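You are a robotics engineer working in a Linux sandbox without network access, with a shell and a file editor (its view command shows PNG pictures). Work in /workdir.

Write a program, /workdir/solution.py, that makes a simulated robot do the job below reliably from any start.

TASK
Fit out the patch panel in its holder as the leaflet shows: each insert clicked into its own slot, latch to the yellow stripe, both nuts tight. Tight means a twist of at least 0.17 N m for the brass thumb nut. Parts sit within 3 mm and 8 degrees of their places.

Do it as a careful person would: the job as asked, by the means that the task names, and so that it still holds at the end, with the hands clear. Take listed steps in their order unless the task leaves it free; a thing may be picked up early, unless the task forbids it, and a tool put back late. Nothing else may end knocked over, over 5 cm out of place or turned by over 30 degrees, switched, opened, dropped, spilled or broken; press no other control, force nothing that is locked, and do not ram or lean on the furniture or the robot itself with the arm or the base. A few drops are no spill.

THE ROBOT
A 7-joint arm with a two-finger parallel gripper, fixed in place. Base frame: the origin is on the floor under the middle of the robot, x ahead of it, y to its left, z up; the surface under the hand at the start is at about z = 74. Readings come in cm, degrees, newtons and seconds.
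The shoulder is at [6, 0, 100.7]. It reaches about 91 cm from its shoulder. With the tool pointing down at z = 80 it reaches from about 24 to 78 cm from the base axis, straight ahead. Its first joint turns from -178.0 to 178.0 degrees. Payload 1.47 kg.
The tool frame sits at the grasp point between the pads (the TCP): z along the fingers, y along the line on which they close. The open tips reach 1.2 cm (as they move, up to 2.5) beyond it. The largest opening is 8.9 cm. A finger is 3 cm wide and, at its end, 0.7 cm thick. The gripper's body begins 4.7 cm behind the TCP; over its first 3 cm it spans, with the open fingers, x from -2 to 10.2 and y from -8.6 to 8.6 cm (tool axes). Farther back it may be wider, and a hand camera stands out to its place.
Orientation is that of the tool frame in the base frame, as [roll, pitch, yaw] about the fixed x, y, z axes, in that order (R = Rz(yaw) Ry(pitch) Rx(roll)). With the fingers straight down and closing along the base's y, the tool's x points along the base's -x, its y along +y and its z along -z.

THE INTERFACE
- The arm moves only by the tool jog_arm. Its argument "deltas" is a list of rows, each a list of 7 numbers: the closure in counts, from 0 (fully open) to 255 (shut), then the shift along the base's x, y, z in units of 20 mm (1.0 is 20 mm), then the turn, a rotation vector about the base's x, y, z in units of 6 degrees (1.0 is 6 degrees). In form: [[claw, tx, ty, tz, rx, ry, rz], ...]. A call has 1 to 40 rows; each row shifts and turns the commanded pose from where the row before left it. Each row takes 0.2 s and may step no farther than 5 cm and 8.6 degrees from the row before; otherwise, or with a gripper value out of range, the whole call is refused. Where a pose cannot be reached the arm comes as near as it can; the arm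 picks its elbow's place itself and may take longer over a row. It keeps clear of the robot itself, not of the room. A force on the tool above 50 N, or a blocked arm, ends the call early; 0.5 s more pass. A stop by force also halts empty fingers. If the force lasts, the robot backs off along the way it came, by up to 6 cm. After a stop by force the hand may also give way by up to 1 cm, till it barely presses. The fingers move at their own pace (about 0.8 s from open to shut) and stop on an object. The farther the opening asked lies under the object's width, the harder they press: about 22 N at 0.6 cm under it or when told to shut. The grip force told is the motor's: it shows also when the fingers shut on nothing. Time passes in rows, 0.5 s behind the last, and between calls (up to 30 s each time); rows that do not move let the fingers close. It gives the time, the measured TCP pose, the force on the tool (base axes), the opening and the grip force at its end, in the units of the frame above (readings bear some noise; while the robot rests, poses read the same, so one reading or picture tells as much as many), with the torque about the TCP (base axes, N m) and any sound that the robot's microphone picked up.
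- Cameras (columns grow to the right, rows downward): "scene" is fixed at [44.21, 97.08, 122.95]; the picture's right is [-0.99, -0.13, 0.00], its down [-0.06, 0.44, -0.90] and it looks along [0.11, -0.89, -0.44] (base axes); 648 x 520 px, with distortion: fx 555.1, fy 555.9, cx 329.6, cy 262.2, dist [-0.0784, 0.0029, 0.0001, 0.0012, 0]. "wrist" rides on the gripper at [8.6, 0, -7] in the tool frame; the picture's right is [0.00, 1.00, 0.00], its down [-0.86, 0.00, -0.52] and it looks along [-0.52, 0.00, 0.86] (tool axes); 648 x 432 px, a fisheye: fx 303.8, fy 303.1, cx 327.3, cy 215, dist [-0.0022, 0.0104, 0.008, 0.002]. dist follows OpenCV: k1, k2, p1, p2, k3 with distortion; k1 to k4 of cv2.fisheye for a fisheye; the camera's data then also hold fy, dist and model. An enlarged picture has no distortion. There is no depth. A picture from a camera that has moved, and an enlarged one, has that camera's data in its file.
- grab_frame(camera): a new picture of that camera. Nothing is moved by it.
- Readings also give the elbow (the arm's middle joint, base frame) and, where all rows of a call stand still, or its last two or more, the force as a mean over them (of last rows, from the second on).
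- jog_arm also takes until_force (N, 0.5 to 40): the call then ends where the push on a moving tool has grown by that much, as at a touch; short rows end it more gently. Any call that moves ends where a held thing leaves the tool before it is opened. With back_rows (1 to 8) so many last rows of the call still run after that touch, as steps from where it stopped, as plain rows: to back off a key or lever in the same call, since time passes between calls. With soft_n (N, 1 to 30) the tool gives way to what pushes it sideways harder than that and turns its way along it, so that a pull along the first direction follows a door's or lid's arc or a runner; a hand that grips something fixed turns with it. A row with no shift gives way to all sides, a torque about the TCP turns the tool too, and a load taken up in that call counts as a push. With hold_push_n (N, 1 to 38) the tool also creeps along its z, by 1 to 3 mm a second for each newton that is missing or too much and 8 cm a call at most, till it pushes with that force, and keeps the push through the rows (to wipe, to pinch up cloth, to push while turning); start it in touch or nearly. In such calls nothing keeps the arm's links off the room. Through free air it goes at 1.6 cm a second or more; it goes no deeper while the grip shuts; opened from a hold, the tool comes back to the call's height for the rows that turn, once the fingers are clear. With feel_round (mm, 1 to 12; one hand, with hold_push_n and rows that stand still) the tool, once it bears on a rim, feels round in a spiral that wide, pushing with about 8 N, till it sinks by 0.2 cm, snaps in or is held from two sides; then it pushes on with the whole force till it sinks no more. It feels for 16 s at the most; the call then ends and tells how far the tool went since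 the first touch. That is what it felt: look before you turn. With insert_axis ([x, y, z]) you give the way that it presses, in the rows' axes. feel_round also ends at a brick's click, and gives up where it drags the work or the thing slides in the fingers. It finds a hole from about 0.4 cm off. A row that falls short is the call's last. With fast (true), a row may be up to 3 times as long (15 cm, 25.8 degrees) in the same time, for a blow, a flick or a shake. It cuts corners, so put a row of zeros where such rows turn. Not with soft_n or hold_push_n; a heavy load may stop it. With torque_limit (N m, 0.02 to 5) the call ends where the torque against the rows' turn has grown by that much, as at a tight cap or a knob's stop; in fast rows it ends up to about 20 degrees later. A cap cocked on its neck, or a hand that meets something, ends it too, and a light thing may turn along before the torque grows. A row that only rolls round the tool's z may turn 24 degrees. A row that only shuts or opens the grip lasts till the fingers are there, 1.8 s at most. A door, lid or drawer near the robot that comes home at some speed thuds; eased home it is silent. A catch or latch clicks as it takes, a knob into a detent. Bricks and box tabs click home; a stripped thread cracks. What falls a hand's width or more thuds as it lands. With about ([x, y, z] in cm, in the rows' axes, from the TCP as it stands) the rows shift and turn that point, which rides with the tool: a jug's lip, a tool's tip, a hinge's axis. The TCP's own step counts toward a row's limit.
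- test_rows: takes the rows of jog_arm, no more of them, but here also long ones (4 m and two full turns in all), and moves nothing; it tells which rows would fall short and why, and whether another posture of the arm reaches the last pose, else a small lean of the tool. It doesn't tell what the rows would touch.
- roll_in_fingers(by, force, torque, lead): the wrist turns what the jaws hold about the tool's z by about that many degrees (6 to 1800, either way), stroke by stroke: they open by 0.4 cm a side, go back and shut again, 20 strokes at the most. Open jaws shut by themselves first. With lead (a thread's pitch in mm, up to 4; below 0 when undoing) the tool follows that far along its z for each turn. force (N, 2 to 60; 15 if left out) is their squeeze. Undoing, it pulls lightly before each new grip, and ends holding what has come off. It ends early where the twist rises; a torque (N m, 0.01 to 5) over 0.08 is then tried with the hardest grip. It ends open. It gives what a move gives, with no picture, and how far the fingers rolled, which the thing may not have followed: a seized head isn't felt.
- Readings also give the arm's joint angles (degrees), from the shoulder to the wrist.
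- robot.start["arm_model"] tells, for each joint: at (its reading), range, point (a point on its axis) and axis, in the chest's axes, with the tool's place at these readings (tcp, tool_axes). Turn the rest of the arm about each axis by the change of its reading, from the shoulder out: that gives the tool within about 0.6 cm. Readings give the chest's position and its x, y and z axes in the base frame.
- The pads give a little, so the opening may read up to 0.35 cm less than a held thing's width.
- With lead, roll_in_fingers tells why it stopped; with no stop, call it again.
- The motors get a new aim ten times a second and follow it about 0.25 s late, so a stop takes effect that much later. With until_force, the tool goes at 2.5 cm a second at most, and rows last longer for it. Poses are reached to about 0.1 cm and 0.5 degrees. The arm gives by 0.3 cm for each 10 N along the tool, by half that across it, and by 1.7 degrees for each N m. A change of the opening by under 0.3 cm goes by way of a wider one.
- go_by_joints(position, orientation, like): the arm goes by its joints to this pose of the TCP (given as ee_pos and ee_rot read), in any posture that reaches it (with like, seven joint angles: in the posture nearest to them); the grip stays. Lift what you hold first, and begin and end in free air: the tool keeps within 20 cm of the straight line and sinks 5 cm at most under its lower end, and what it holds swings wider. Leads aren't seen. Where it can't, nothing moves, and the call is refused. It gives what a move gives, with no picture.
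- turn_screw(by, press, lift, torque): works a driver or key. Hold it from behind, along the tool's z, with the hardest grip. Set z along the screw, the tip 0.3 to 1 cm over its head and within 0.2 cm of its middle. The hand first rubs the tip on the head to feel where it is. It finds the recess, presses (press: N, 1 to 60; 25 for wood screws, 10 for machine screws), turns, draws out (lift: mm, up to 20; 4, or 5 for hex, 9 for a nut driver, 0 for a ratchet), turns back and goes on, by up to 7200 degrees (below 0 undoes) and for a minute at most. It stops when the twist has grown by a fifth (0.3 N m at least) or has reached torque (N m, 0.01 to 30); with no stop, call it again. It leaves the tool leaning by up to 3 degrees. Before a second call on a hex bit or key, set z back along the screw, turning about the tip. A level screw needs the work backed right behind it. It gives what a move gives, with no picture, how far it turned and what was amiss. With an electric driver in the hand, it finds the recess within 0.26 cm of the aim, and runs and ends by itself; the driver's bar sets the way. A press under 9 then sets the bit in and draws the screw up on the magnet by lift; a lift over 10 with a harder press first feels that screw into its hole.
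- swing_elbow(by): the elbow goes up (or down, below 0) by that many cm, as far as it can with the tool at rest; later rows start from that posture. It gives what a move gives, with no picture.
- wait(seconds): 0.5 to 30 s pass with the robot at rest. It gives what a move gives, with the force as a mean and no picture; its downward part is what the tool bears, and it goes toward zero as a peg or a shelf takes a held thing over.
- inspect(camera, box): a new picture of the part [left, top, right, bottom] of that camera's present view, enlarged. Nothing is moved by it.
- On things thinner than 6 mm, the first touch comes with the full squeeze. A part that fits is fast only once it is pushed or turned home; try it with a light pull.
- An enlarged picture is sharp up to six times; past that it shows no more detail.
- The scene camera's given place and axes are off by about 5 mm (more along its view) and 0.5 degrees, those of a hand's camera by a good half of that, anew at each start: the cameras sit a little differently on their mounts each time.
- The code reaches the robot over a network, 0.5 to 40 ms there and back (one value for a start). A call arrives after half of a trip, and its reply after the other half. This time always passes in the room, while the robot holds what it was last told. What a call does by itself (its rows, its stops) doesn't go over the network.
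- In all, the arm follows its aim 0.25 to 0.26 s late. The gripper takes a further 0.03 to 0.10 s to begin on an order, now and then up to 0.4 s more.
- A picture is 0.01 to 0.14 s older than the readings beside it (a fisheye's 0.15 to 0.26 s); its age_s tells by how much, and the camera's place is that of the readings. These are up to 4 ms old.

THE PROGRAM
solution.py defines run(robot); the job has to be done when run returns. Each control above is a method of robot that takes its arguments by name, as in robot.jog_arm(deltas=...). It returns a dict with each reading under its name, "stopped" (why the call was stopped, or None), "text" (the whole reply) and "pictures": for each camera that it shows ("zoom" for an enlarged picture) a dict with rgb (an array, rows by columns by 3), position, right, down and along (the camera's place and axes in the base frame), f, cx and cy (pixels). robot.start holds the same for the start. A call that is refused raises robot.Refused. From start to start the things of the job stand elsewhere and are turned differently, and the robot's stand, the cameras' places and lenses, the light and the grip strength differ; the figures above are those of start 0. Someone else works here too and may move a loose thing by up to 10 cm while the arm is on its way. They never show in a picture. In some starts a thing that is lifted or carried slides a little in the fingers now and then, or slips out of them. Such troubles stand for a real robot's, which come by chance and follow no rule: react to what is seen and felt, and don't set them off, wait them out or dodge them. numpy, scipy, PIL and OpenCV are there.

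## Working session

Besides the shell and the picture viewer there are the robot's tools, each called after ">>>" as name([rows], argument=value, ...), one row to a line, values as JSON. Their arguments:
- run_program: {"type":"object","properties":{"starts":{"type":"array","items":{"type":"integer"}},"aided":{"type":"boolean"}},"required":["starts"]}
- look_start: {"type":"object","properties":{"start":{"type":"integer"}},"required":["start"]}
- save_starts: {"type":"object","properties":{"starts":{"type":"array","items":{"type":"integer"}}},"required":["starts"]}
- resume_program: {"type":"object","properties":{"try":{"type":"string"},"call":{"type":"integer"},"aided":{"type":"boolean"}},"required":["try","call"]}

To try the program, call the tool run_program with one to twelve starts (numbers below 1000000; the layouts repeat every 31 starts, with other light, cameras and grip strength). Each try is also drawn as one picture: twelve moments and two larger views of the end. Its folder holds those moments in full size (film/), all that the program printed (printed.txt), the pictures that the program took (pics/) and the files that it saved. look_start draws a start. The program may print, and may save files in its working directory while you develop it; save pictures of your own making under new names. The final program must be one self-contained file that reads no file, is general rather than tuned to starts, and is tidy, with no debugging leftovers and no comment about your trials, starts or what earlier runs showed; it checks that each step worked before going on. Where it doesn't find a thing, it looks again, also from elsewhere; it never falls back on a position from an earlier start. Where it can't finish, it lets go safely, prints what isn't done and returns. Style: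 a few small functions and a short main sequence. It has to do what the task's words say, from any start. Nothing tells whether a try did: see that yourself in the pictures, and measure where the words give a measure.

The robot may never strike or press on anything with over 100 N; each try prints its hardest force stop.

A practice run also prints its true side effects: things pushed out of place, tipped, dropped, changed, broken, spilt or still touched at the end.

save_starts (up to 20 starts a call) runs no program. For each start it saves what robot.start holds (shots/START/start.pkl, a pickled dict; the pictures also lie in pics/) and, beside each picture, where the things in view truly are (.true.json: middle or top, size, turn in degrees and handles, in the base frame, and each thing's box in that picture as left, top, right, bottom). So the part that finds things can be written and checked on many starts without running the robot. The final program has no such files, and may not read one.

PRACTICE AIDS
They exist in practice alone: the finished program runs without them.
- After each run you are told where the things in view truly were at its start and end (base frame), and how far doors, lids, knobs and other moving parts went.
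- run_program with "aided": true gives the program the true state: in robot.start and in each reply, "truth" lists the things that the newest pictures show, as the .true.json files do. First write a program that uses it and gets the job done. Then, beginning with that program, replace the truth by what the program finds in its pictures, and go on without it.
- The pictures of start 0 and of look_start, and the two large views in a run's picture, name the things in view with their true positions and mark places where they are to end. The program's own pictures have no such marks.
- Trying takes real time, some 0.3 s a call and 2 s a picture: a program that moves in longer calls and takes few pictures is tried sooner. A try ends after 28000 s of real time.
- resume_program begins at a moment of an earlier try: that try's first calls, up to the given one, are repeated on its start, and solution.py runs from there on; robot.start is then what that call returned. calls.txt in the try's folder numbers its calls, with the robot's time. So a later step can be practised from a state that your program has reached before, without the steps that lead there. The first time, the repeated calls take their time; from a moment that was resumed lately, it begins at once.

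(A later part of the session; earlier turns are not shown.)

```bash
cd /workdir && ls && wc -l src/*.py && cat build.sh && cat src/y_debug.py
```

```text
build.sh
data
dev.py
lib0.py
pics
runs
sheet.py
shots
solution.py
src
start0
tmp
  109 src/a_geom.py
   53 src/b_view.py
  388 src/c_parts.py
  114 src/d_panel.py
  173 src/e_arm.py
  175 src/f_cell.py
  233 src/g_pick.py
  127 src/h_fit.py
  145 src/i_lost.py
   33 src/x_data.py
   63 src/y_debug.py
   40 src/z_main.py
 1653 total
#!/bin/bash
# usage: build.sh [final | extra files...]   (default: the program with the debug wrapper)
cd /workdir
if [ "$1" = final ]; then cat src/[a-w]_*.py src/z_*.py > solution.py
else cat src/[a-w]_*.py src/z_*.py src/y_debug.py "$@" > solution.py; fi
python -c "import ast,sys;ast.parse(open('solution.py').read())" && wc -l solution.py
python -m pyflakes solution.py 2>/dev/null | head

# ======== development only
import time as _time, pickle as _pickle
_LOG=[]; _G={'t0':_time.time(),'n':0,'truth':[], 'pics':[]}
def _note(*a):
    line='%4d %5.0f '%(_G['n'],_G.get('t',0))+' '.join(str(np.round(x,2).tolist()) if isinstance(x,(np.ndarray,float)) else str(x) for x in a)
    open('log.txt','a').write(line+'\n')
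class _Robot:
    def __init__(s,r): s.r=r; s.start=r.start; s.Refused=r.Refused
    def __getattr__(s,k):
        f=getattr(s.r,k)
        def call(**kw):
            if _time.time()-_G['t0']>4500 or _G['n']>1100: raise RuntimeError('dev time limit')
            rep=f(**kw); _G['n']+=1; _G['t']=rep.get('time_s',_G.get('t',0))
            if rep.get('truth') is not None: _G['truth']=rep['truth']
            opts={a:b for a,b in kw.items() if a not in('deltas','camera','like')}
            open('calls.log','a').write('%d %.1f %s rows=%d %s pos=%s rot=%s F=%s Tz=%s w=%s J7=%s %s %s\n'%(_G['n'],_G['t'],k,len(kw.get('deltas',[])),opts,rep.get('ee_pos'),rep.get('ee_rot'),rep.get('mean force',rep.get('ft_force')),rep.get('ft_torque'),rep.get('width'),(rep.get('joint angles') or [0]*7)[6],rep.get('heard',''),rep.get('stopped') or ''))
            _held(rep)
            if kw.get('feel_round') or rep.get('stopped'): open('calls.log','a').write('      '+rep['text'].replace('\n',' | ')[:330]+'\n')
            return rep
        return call
def _true(part):
    c=[t for t in _G['truth'] if 'centre' in t and (part.kind in t['name']) and (part.kind!='jack' or part.colour in t['name'])]
    if not c: return None
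    mid=place(part.pose,(part.shape.hull.min(0)+part.shape.hull.max(0))/2)
    t=min(c,key=lambda t:np.linalg.norm(t['centre']-mid))
    return (mid-t['centre']).round(2).tolist(), round(float(wrapped(heading(part.pose[:3,0])-t.get('yaw',0))),1), 'tilt',t.get('tilt')
def _held(rep):
    c=_G.get('cell')
    if c and c.held and 'ee_rot' in rep and rep.get('truth'):
        T=pose(rep['ee_pos'],*rep['ee_rot'][::-1]); p=c.held.moved(T); r=_true(p)
        if r: open('calls.log','a').write('         held %s true-belief(tool)=%s yaw %s %s\n'%(p.name,(-np.array(r[0])@T[:3,:3]).round(2).tolist(),r[1],r[3]))
def _wrap(name,after=None,before=None,owner=None):
    g=globals(); f=getattr(owner,name) if owner else g[name]
    def w(*a,**k):
        if before: before(*a,**k)
        r=f(*a,**k)
        if after: after(r,*a,**k)
        return r
    setattr(owner,name,w) if owner else g.__setitem__(name,w)
def _uv(cell,p): return place(inverse(cell.panel),p.middle)[:2].round(1).tolist()
def _keep(kind,cell,view,**more):
    d=dict(view.data); d['rgb']=np.uint8(d['rgb'])
    _G['k']=_G.get('k',0)+1
    _pickle.dump(dict(kind=kind,n=_G['n'],pic=d,tool=view.tool,opening=view.opening,mount=cell.arm.mount,panel=cell.panel,tint=cell.table_tint,truth=_G['truth'],
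        held=cell.held and (cell.held.kind,cell.held.pose,cell.held.colour),fitted=[(p.kind,p.pose,p.colour) for p in cell.fitted],loose=[(p.kind,p.pose,p.colour) for p in cell.loose],**more),open('v%04d_%s.pkl'%(_G['n'],kind),'wb'))
_wrap('locate_panel',lambda c,arm:_note('panel',c.panel[:3,3],float(heading(c.panel[:3,0])),'mount',arm.mount[:3,3],turn_of(arm.mount)))
_wrap('update',lambda r,c,v:_note('  sees',[(p.name,_uv(c,p),round(float(p.match),2),int(p.sure)) for p in r]),lambda c,v:_keep('look',c,v),owner=Cell)
_wrap('look_closely',lambda r,c,p,g:_note(' close look',p.name,'cost %.1f'%g.cost,'fits' if g.fits else 'moves',r and (r.middle-p.middle).round(2).tolist(),r and _true(r)))
_wrap('close_on',lambda r,c,p,g:_note(' holds',p.name,c.arm.width,'of',float(g.width),c.held.pose[:3,3],'twist',c.arm.twist))
_wrap('set_down',lambda r,c:_note(' set down',_uv(c,c.loose[-1])))
_wrap('see_held',lambda r,c:(_keep('held',c,c.last_view),_note(' in hand',c.held.pose[:3,3],turn_of(pose(roll=180)@c.held.pose),_true(c.held.moved(c.arm.tool)))))
_wrap('follow_panel',lambda r,v,p:_note(' panel moved',(inverse(p)@r)[:3,3],float(heading((inverse(p)@r)[:3,0])),len(panel_marks(v,r,.15))))
_wrap('bring_over',lambda r,c,s:_note(' over',r,place(inverse(c.panel@s)@c.arm.tool,c.held.pose[:3,3])))
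_wrap('press',lambda r,c,s,*a,**k:_note('  press',a,bool(r),place(inverse(c.panel@s)@c.arm.tool,c.held.pose[:3,3]),c.arm.force,c.arm.heard))
_wrap('feel_for',lambda r,c:_note('  FELT',c.arm.force,c.arm.heard))
_wrap('tighten',lambda r,c,s:_note(' tight',r,float(lacking(c,s))))
_wrap('fit_part',None,lambda c,*s:(_G.update(cell=c),_note('STEP',s[0],float(s[1]))))
_wrap('recover',None,lambda c:_note('RECOVER',c.held and c.held.name,c.arm.width))
_run=run
def run(robot):
    try: _run(_Robot(robot))
    finally: print('calls',_G['n'],'sim',_G.get('t'),'real',round(_time.time()-_G['t0']))
```

```bash
cd /workdir && cat src/a_geom.py src/b_view.py src/c_parts.py
```

```text
"""Fits out the keystone patch panel as its leaflet shows.

The hand camera finds the panel and is calibrated on the panel's print. Parts are found by
fitting edge models to enlarged pictures. Each part is looked at again before it is gripped
and once more in the fingers, right over its place. Lengths are in cm, angles in degrees.
"""
from contextlib import suppress
from dataclasses import dataclass, replace
from functools import lru_cache
from itertools import combinations, product

import cv2
import numpy as np
from scipy import ndimage
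from scipy.optimize import least_squares
from scipy.spatial.transform import Rotation

# The panel's frame lies in the middle of its top: x from slot 1 to slot 8, y to the stripe.
SLOT_X = 2.5 * np.arange(8) - 8.75
STUD_X = (-11.3, 11.3)
STUD_HEIGHT = 5.8
PANEL_HEIGHT = 2.2
STRIPE_END, STRIPE_NEAR, STRIPE_FAR = 10.0, 1.5, 1.9
# Each printed digit: its centroid from its slot's middle, and its area.
DIGITS = np.array([[0.034, -1.664, 0.19], [0.006, -1.676, 0.28], [0.006, -1.679, 0.26],
                   [0.021, -1.671, 0.27], [-0.002, -1.668, 0.29], [-0.008, -1.672, 0.32],
                   [-0.013, -1.607, 0.21], [-0.008, -1.661, 0.32]])
TABLE_ABOUT = 74.0

# The leaflet: each part in its turn, and where it sits on the panel (x, z).
INSERTS = (("red jack", 4), ("yellow jack", 2), ("blue jack", 1), ("orange jack", 8),
           ("white jack", 6), ("green jack", 5), ("blank", 3), ("blank", 7))
STEPS = ([(name, SLOT_X[slot - 1], -0.9) for name, slot in INSERTS]
         + [("spacer", x, 0.0) for x in STUD_X] + [("bar", STUD_X[0], 3.6)]
         + [("nut", x, 4.6) for x in STUD_X])

# The robot.
SHOULDER = np.array([6.0, 0.0, 100.7])
ARM_LENGTH, WRIST_OFFSET, TOOL_LENGTH = 63.9, 7.6, 24.7
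CAMERA = np.array([8.6, 0, -7.0])
TIP = 2.53
SHUT = 255


class Trouble(Exception):
    """A step did not work."""


# ---------------------------------------------------------------- poses

def pose(at=(0, 0, 0), yaw=0.0, pitch=0.0, roll=0.0):
    T = np.eye(4)
    T[:3, :3] = Rotation.from_euler("xyz", [roll, pitch, yaw], degrees=True).as_matrix()
    T[:3, 3] = at
    return T


def nudge(values):
    """The pose of a shift and a rotation vector."""
    T = pose(values[:3])
    T[:3, :3] = Rotation.from_rotvec(values[3:6], degrees=True).as_matrix()
    return T


def inverse(T):
    return np.linalg.inv(T)


def place(T, points):
    return np.asarray(points, float) @ T[:3, :3].T + T[:3, 3]


def raised(T, by):
    return pose((0, 0, by)) @ T


def upright(T, z=None):
    """T without its tilt, and at that height if one is given."""
    return pose((*T[:2, 3], T[2, 3] if z is None else z), heading(T[:3, 0]))


def turn_of(T):
    return Rotation.from_matrix(T[:3, :3]).as_rotvec(degrees=True)


def heading(vector):
    return np.degrees(np.arctan2(vector[1], vector[0]))


def wrapped(angle):
    return (angle + 180) % 360 - 180


def unit(vectors):
    return vectors / (np.linalg.norm(vectors, axis=-1, keepdims=True) + 1e-9)


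def apart(A, B):
    """How far two poses lie from each other, seen from above."""
    return np.linalg.norm(A[:2, 3] - B[:2, 3])


def sample(image, pixels):
    """The image's values at these pixels, interpolated."""
    grid = np.float32(pixels).reshape(-1, pixels.shape[-2], 2)
    values = cv2.remap(image, grid, None, cv2.INTER_LINEAR, borderMode=cv2.BORDER_REPLICATE)
    return values.reshape(pixels.shape[:-1] + image.shape[2:])


# ---------------------------------------------------------------- pictures

class View:
    """A picture with its camera; `mount` corrects the camera's stated place."""

    def __init__(self, picture, mount=np.eye(4)):
        self.data = picture
        self.rgb = np.float32(picture["rgb"])
        self.stated = pose(picture["position"])
        axes = np.transpose([picture["right"], picture["down"], picture["along"]])
        self.stated[:3, :3] = Rotation.from_matrix(axes).as_matrix()
        self.camera = self.stated @ mount

    @property
    def eye(self):
        return self.camera[:3, 3]

    def project(self, points, camera=None):
        data = self.data
        local = place(inverse(self.camera if camera is None else camera), points)
        flat = local[..., :2] / np.maximum(local[..., 2:], 1e-3)
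        if data.get("model") == "fisheye":
            radius = np.linalg.norm(flat, axis=-1, keepdims=True) + 1e-9
            angle = np.arctan(radius)
            flat *= angle * np.polyval([*data["dist"][::-1], 1], angle ** 2) / radius
        return flat * [data["f"], data.get("fy", data["f"])] + [data["cx"], data["cy"]]

    def ground(self, pixels, z):
        """Where the rays through these pixels of an enlarged picture meet the height z."""
        flat = (np.asarray(pixels, float) - [self.data["cx"], self.data["cy"]]) / self.data["f"]
        rays = np.insert(flat, 2, 1, axis=-1) @ self.camera[:3, :3].T
        return self.eye + rays * (z - self.eye[2]) / np.minimum(rays[..., 2:], -1e-3)

    def shows(self, pixels, margin=3):
        size = np.array(self.rgb.shape[1::-1])
        return np.all((pixels >= margin) & (pixels < size - margin), axis=-1)

    def scale(self, point):
        """Pixels to the cm at that point."""
        return self.data["f"] / place(inverse(self.camera), point)[2]

    def flatten(self, frame, xs, ys):
        """The picture as it lies on a grid in that frame's plane, and where it is shown."""
        points = np.stack([*np.meshgrid(xs, ys), np.zeros((len(ys), len(xs)))], axis=-1)
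        pixels = self.project(place(frame, points))
        return sample(self.rgb, pixels), self.shows(pixels)


def yellowness(rgb):
    return (np.minimum(rgb[..., 0], 1.3 * rgb[..., 1]) - rgb[..., 2]
            - 2 * np.maximum(rgb[..., 0] - 1.45 * rgb[..., 1], 0))


# ---------------------------------------------------------------- the parts' shapes

SPACING = 0.12


def segment(a, b):
    """Points along an edge, each with the edge's direction; short edges get fewer."""
    a, b = np.array(a, float), np.array(b, float)
    length = np.linalg.norm(b - a)
    count = max(round(length * min(length, 1.1) / SPACING), 1)
    steps = (np.arange(count)[:, None] + 0.5) / count
    return np.stack([a + steps * (b - a), np.tile(unit(b - a), (count, 1))], axis=1)


def circle(radius, z, x=0.0):
    angles = np.arange(0, 2 * np.pi, SPACING / radius)
    cos, sin = np.cos(angles), np.sin(angles)
    return np.stack([np.c_[x + radius * cos, radius * sin, z + 0 * cos],
                     np.c_[-sin, cos, 0 * cos]], axis=1)


def box(x, y, z):
    """A box's two corners; a single number is a half width."""
    return np.transpose([(-span, span) if np.isscalar(span) else span for span in (x, y, z)])


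def corners(box):
    return np.array(list(product(*box.T)))


class Blocks:
    """A shape made of boxes."""

    def __init__(self, boxes, rings=()):
        self.boxes = np.array(boxes)
        self.hull = np.concatenate([corners(b) for b in boxes])
        edges = [segment(a, b) for block in boxes for a, b in combinations(corners(block), 2)
                 if np.sum(a != b) == 1]
        self.edges = np.concatenate(edges + list(rings))
        self.dots = self.edges[::4, 0]

    def outline(self, eye, every):
        """The edges that are seen from that point."""
        points = self.edges[::every, :1]
        rays = eye - points + 1e-9
        near = (self.boxes[:, 0] + 0.01 - points) / rays
        far = (self.boxes[:, 1] - 0.01 - points) / rays
        enter, leave = np.minimum(near, far).max(axis=-1), np.maximum(near, far).min(axis=-1)
        return self.edges[::every][~np.any((enter < leave) & (leave > 0), axis=1)]


class Discs:
    """A round shape: discs (radius, bottom, top) on the z axis, with a hole through them."""

    def __init__(self, hole, *discs):
        self.discs = np.array(discs)
        self.boxes = np.array([box(radius, radius, ends) for radius, *ends in discs])
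        rims = np.concatenate([circle(radius, z) for radius, *ends in discs for z in ends])
        self.hull = rims[:, 0]
        self.edges = np.concatenate([rims, circle(hole, 0), circle(hole, discs[-1][2])])
        self.dots = np.concatenate([circle(radius, z)[::4, 0] for radius, low, high in discs
                                    for z in np.linspace(low, high, int(high - low) + 2)])

    def outline(self, eye, every):
        edges = [self.edges]
        for radius, low, high in self.discs[self.discs[:, 0] < np.hypot(*eye[:2])]:
            spread = np.arccos(radius / np.hypot(*eye[:2]))
            for angle in np.arctan2(eye[1], eye[0]) + np.array([-spread, spread]):
                x, y = radius * np.cos(angle), radius * np.sin(angle)
                edges.append(segment((x, y, low), (x, y, high)))
        edges = np.concatenate(edges)[::every]
        points, rays = edges[:, :1], eye - edges[:, :1] + 1e-9
        ends = np.sort((self.discs[:, 1:] + (0.01, -0.01) - points[..., 2:]) / rays[..., 2:])
        nearest = -np.sum(points[..., :2] * rays[..., :2], -1) / np.sum(rays[..., :2] ** 2, -1)
        nearest = np.clip(nearest, ends[..., 0].clip(0), ends[..., 1])[..., None]
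        inside = np.linalg.norm((points + nearest * rays)[..., :2], axis=-1) < self.discs[:, 0] - 0.01
        return edges[~np.any(inside & (ends[..., 1] > 0), axis=1)]


# Each part stands on its origin; an insert's latch is at +y; the bar's origin is one hole.
NOSE = box(0.735, 0.815, (0, 0.9))
TEETH = [box(x, (y - 0.165, y + 0.165), (2.6, 3.3))
         for x in ((-0.83, -0.35), (0.35, 0.83)) for y in 0.41 * np.arange(-2, 3)]
SHAPES = {
    "jack": Blocks([NOSE, box(0.85, 1.05, (0.9, 2.6)), box(0.4, (1.05, 1.22), (0.9, 2.1)), *TEETH]),
    "blank": Blocks([NOSE, box(0.85, 1.05, (0.9, 1.2)), box(0.4, (1.05, 1.22), (0.9, 1.2)),
                     box(0.7, 0.6, (1.2, 2.5))]),
    "spacer": Discs(0.37, (0.7, 0, 3.6)),
    "nut": Discs(0.33, (0.6, 0, 0.5), (1.2, 0.5, 1.4)),
    "bar": Blocks([box((-1, 23.6), 0.7, (0, 1))], [circle(0.35, 1, x) for x in (0, 22.6)]),
}
INSERT, ROUND = ("jack", "blank"), ("spacer", "nut")
PANEL = Blocks([box(14.55, 3.45, (-PANEL_HEIGHT, -1.25)), box(13.35, 2.85, (-1.25, -0.55)),
                box(12.7, 2.2, (-0.55, 0)),
                *(box((x - 0.3, x + 0.3), 0.3, (0, STUD_HEIGHT)) for x in STUD_X)])
HAND = Blocks([box(5, 5, (-30, -15)), box(2.6, 5.2, (-15, -4.2)),
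               box((2.6, 10.8), 1.5, (-10.5, -6.2)), box((-5.7, -2.6), 2.5, (-12, -8))])


def finger_boxes(opening):
    tip = np.interp(opening, (2.3, 3.7, 5.4, 8.9), (TIP, 2.46, 2.23, 1.24))
    return [box(x, np.sort(side * np.add((0, thick), opening / 2)), (tip - high, tip - low))
            for x, thick, low, high in ((1.5, 0.7, 0, 4.2), (0.85, 1.45, 0.95, 4.2),
                                        (1.5, 3, 4.2, 6.5), (1.5, 5, 5.8, 9)) for side in (1, -1)]


@lru_cache
def hand_shape(opening):
    """The wrist, the hand with its camera, and the fingers, in the tool's frame."""
    return Blocks([*HAND.boxes, *finger_boxes(opening)])


def distances(shape, T, points):
    """How far each point lies from a shape at that pose; below 0 where it is inside."""
    local = place(inverse(T), points)[:, None]
    outside = np.maximum(shape.boxes[:, 0] - local, local - shape.boxes[:, 1])
    return np.min(np.linalg.norm(outside.clip(0), axis=-1) + outside.max(axis=-1).clip(None, 0), 1)


def gap(shape, T, points):
    return distances(shape, T, points).min(initial=10)


@dataclass(eq=False)
class Part:
    kind: str
    pose: np.ndarray
    colour: str = ""
    match: float = 0.0
    weight: float = 0.0
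    sure: bool = False

    @property
    def name(self):
        return f"{self.colour} jack" if self.kind == "jack" else self.kind

    @property
    def shape(self):
        return SHAPES[self.kind]

    @property
    def hull(self):
        return place(self.pose, self.shape.hull)

    @property
    def middle(self):
        return place(self.pose, self.shape.hull.min(axis=0) + np.ptp(self.shape.hull, axis=0) / 2)

    @property
    def tilt(self):
        return np.degrees(np.arccos(np.clip(self.pose[2, 2], -1, 1)))

    def moved(self, T):
        return replace(self, pose=T @ self.pose)

    def facing(self, direction):
        """The normal of the part's side that looks most nearly in that direction."""
        along = direction @ self.pose[:3, :3]
        keep = (1, 1, 0) if self.kind in ROUND else abs(along) == abs(along).max()
        return self.pose[:3, :3] @ unit(along * keep)


# ---------------------------------------------------------------- finding the parts

def drawn(view, kind, T, every=1):
    """A part's visible edges in the picture: their points, pixels and normals."""
    edges = SHAPES[kind].outline(place(inverse(T), view.eye), every)
    pixels = view.project(place(T, edges[:, 0]))
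    along = view.project(place(T, edges[:, 0] + 0.01 * edges[:, 1])) - pixels
    keep = np.linalg.norm(along, axis=-1) > 0.003 * view.scale(T[:3, 3])
    return edges[keep, 0], pixels[keep], unit(along[keep, ::-1] * (-1, 1))


class Edges:
    """The sharp edges that a picture shows round a point; soft shadows are left out."""

    def __init__(self, view, point, hidden=False):
        self.view, self.scale = view, view.scale(point)
        self.open = np.ones(view.rgb.shape[:2], np.float32) * np.logical_not(hidden)
        image, blur = np.log(view.rgb + 12), max(self.scale / 24, 0.9)
        image = cv2.GaussianBlur(image, (0, 0), blur) - cv2.GaussianBlur(image, (0, 0), 3 * blur)
        x, y = (cv2.Sobel(image, -1, *order) * blur / 2 for order in ((1, 0), (0, 1)))
        self.tensor = np.stack([x * x, x * y, y * y], axis=-1).mean(axis=2) * self.open[..., None]
        angles = np.arange(12) * np.pi / 12
        slack = np.ones((2 * round(0.05 * self.scale) + 1,) * 2)
        self.maps = self.open * np.stack([
            cv2.blur(cv2.dilate(self.strength(self.tensor, normal), slack), (3, 3)) - 0.4
            for normal in np.float32(np.c_[np.cos(angles), np.sin(angles)])])

    @staticmethod
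    def across(tensor, normals):
        x, y = normals[..., 0], normals[..., 1]
        return tensor[..., 0] * x * x + 2 * tensor[..., 1] * x * y + tensor[..., 2] * y * y

    def strength(self, tensor, normals):
        """From 0 to 1: how clearly an edge with that normal runs here."""
        across, whole = self.across(tensor, normals), tensor[..., 0] + tensor[..., 2]
        return (across / (whole + 1e-9)) ** 4 * across / (across + 0.05 ** 2)

    def scores(self, kind, T, offsets):
        """How well a part, or the bar's end, fits at T when shifted by each of the offsets."""
        points, pixels, normals = drawn(self.view, kind, T, 2)
        bins = np.round(np.arctan2(*normals.T[::-1]) * 12 / np.pi).astype(int) % 12
        shifts = self.view.project(T[:3, 3] + offsets) - self.view.project(T[:3, 3])
        strides = (1, self.open.shape[1])
        cells = bins * self.open.size + np.round(pixels).astype(int) @ strides
        cells = cells[points[:, 0] < 3.5, None] + np.round(shifts).astype(int) @ strides
        return self.maps.take(cells, mode="clip").sum(axis=0)

    def rate(self, kind, T):
        """How much of a part's edges shows, and their share in the direction that shows worst."""
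        _, pixels, normals = drawn(self.view, kind, T)
        shown = self.view.shows(pixels) & (sample(self.open, pixels) > 0.5)
        if shown.sum() < 30:
            return 0.0, 0.0
        pixels, normals = pixels[shown], normals[shown]
        rates = self.strength(sample(self.tensor, pixels), normals)
        shares = np.linalg.solve(normals.T @ normals + np.eye(2), normals.T * rates @ normals)
        return np.sum(rates - 0.3), np.linalg.eigvals(shares).real.min()

    def pull(self, kind, T, changed, reach):
        """How each changed pose moves a part's edges, and how far off the picture's edges lie."""
        points, pixels, normals = drawn(self.view, kind, T)
        steps = np.linspace(-reach, reach, 21) * self.view.scale(T[:3, 3])
        line = sample(self.tensor, pixels[:, None] + steps[:, None] * normals[:, None])
        clear = self.strength(line, normals[:, None]) * self.view.shows(pixels)[:, None]
        peaks = clear * self.across(line, normals[:, None]) ** 0.25
        best = (peaks * np.exp(-0.5 * (steps / steps[-1]) ** 2)).argmax(axis=1)
        weights = clear[np.arange(len(best)), best] * (best % 20 > 0) / (0.3 * steps[-1])
        shifts = [self.view.project(place(other, points)) - pixels for other in changed]
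        return np.vstack([np.sum(np.multiply(shifts, normals), axis=-1), steps[best]]) * weights


def refined(pictures, kind, T, moved, count, reaches):
    """Pulls a part's edges onto the pictures'; moved(T, x) makes `count` changes to T."""
    for reach in reaches:
        changed = [moved(T, 0.01 * x) for x in np.eye(count)]
        pulls = np.hstack([edges.pull(kind, T, changed, reach) for edges in pictures])
        slopes, misses, x = 100 * pulls[:-1], pulls[-1], np.zeros(count)
        for _ in range(6):
            trusted = slopes / (1 + (x @ slopes - misses) ** 2)
            x = np.linalg.solve(trusted @ slopes.T + 0.1 * np.eye(count), trusted @ misses)
        T = moved(T, x)
    return T


def on_table(T, x):
    """T shifted on the table and turned about its origin (x[2] in tens of degrees)."""
    return pose(T[:3, 3] + (x[0], x[1], 0), 10 * x[2]) @ pose(-T[:3, 3]) @ T


def silhouette(view, points, margin=0):
    """The pixels that a convex thing with these corners covers."""
    mask = np.zeros(view.rgb.shape[:2], np.uint8)
    pixels = np.int32(np.clip(view.project(points), -1e4, 1e4))
    cv2.fillConvexPoly(mask, cv2.convexHull(pixels), 1)
    return cv2.dilate(mask, np.ones((2 * int(margin) + 1,) * 2)) > 0


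def tint(rgb):
    """Colour without brightness."""
    values = np.log(rgb + 12)
    return values - values.mean(axis=-1, keepdims=True)


def colour_name(tints):
    """The colour of the more colourful half of these tints, taken against the table's."""
    if not len(tints):
        return ""
    strengths = np.linalg.norm(tints, axis=-1)
    red, green, blue = np.median(tints[strengths >= np.median(strengths)], axis=0)
    hue, strength = heading((2 * red - green - blue, 3 ** 0.5 * (green - blue))), np.median(strengths)
    if np.linalg.norm((red, green, blue)) < 0.17:
        return "white" if strength > 0.04 else "grey"
    return min(HUES, key=lambda name: abs(wrapped(HUES[name] - hue)))


class Finder(Edges):
    """Finds the parts that are on the table in an enlarged picture."""

    def __init__(self, view, table, table_tint):
        self.table = table
        super().__init__(view, view.ground(np.divide(view.rgb.shape[1::-1], 2), table))
        self.tints = tint(cv2.GaussianBlur(view.rgb, (0, 0), 2)) - table_tint
        self.bare = np.linalg.norm(self.tints, axis=-1) < 0.04
        odd = cv2.morphologyEx(np.uint8(~self.bare), cv2.MORPH_CLOSE, np.ones((5, 5)))
        core = cv2.distanceTransform(odd, cv2.DIST_L2, 5) > 2.5 * self.scale
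        near = cv2.distanceTransform(np.uint8(~core), cv2.DIST_L2, 5) < 3.4 * self.scale
        self.clutter = cv2.dilate(odd * near, np.ones((9, 9))) > 0

    def search(self, kind, pixel):
        """For each yaw, the place around the pixel where that kind of part fits best."""
        offsets = 0.1 * np.array(list(product(range(-12, 13), range(-12, 13), [0])))
        height = 0.6 * SHAPES[kind].hull[:, 2].max()
        origin, found = self.view.ground(pixel, self.table + height) - (0, 0, height), []
        for yaw in SEARCH_YAWS[kind]:
            scores = self.scores(kind, pose(origin, yaw), offsets)
            found.append((scores.max(), pose(origin + offsets[scores.argmax()], yaw)))
        return sorted(found, key=lambda fit: -fit[0])

    def fit(self, kind, T):
        """The part of that kind that fits best near T."""
        if kind == "bar":
            T = max((T @ pose(yaw=turn) for turn in np.arange(-8, 8, 0.4)),
                    key=lambda T: self.rate(kind, T))
        part = Part(kind, refined([self], kind, T, on_table, 3, (0.25, 0.15, 0.1, 0.07)))
        part.weight, part.match = self.rate(kind, part.pose)
        part.colour = colour_name(self.tints[silhouette(self.view, part.hull)])
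        return part

    def plausible(self, part):
        view = self.view
        if part.kind == "bar":
            pixels = view.project(place(part.pose, [(0, 0, 1), (0.75, 0, 1), (-0.7, 0, 1)]))
            hole, *rim = sample(view.rgb, pixels).sum(axis=-1)
            whole = view.shows(pixels).all() and hole < 0.75 * min(rim)
        else:
            whole = view.shows(view.project(part.hull), 0).all()
        return whole and part.colour in COLOURS[part.kind] and part.match > LEAST_MATCH[part.kind]

    def explain(self, pixel):
        """The part that explains the edges around the pixel best, if any does."""
        fits = []
        for kind in SHAPES:
            for total, T in self.search(kind, pixel)[:{"jack": 6, "blank": 3}.get(kind, 1)]:
                if total > 8 and self.view.shows(self.view.project(T[:3, 3])):
                    fits.append(self.fit(kind, T))
        best = max(filter(self.plausible, fits), key=lambda part: part.weight, default=None)
        return self.latch_side(best) if best and best.kind in INSERT else best

    def latch_side(self, part):
        """The insert, turned so that its latch lies where a view from the side shows its ends."""
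        def ends(T):
            points, pixels, normals = drawn(self.view, part.kind, T)
            short = abs(points[:, 1] - 1.15) < 0.05
            pixels, normals = pixels[short, None], normals[short, None]
            steps = np.linspace(-0.06, 0.06, 9)[:, None] * self.scale
            across = self.across(sample(self.tensor, pixels + steps * normals), normals)
            return np.sqrt(abs(across)).max(axis=1).mean() + 0.005

        if abs(unit(place(inverse(part.pose), self.view.eye))[1]) > 0.08:
            return part
        turned = part.pose @ pose(yaw=180)
        lead = ends(part.pose) / ends(turned)
        return replace(part, pose=part.pose if lead > 1 else turned, sure=max(lead, 1 / lead) > 2)

    def could_see(self, part, hidden):
        """Whether a part, or the bar's end, would lie in plain view."""
        dots = part.shape.dots
        pixels = self.view.project(place(part.pose, dots[dots[:, 0] < 2]))
        return self.view.shows(pixels).all() and sample(np.float32(hidden), pixels).mean() < 0.3

    def clearest_spot(self, hidden, tried):
        """The small spot that has most edges all round, if there is one."""
        whole = self.tensor[..., :1] + self.tensor[..., 2:]
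        edges = self.tensor / (whole + 0.06 ** 2) * (whole > 0.03 ** 2) * ~hidden[..., None]
        small = cv2.resize(edges, None, fx=0.25, fy=0.25, interpolation=cv2.INTER_AREA)
        xx, xy, yy = cv2.split(cv2.GaussianBlur(small, (0, 0), 0.17 * self.scale))
        spots = ((xx + yy) / 2 - np.hypot((xx - yy) / 2, xy)) * (tried[::4, ::4] == 0)
        row, column = np.unravel_index(spots.argmax(), spots.shape)
        return 4 * np.array([column, row]) + 2 if spots.max() > 0.05 else None

    def parts(self, hidden, expected):
        """Tries the places where parts are expected, then each spot that stands out."""
        hints = [self.view.project(part.pose[:3, 3] + (0, 0, 0.6) if part.kind == "bar" else part.middle)
                 for part in expected]
        hidden, found = hidden | self.clutter, []
        tried = np.zeros(hidden.shape, np.uint8)
        for _ in range(25):
            pixel = hints.pop() if hints else self.clearest_spot(hidden, tried)
            if pixel is None:
                break
            part = self.explain(pixel)
            cv2.circle(tried, np.int32(pixel).tolist(), int(self.scale), 1, -1)
            if part and all(np.linalg.norm(part.middle - p.middle) > 1.3 for p in found):
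                hidden |= silhouette(self.view, part.hull, 0.2 * self.scale)
                found.append(part)
        return found


SEARCH_YAWS = {"jack": range(0, 180, 6), "blank": range(0, 180, 6), "spacer": [0], "nut": [0],
               "bar": range(0, 360, 6)}
LEAST_MATCH = {"jack": 0.33, "blank": 0.41, "spacer": 0.4, "nut": 0.5, "bar": 0.4}
HUES = {"red": 3, "orange": 32, "yellow": 50, "green": 110, "blue": 220}
COLOURS = {"jack": ["white", *HUES], "blank": ["grey", "white"], "spacer": ["white"],
           "nut": ["yellow", "orange"], "bar": ["grey", "white"]}
```

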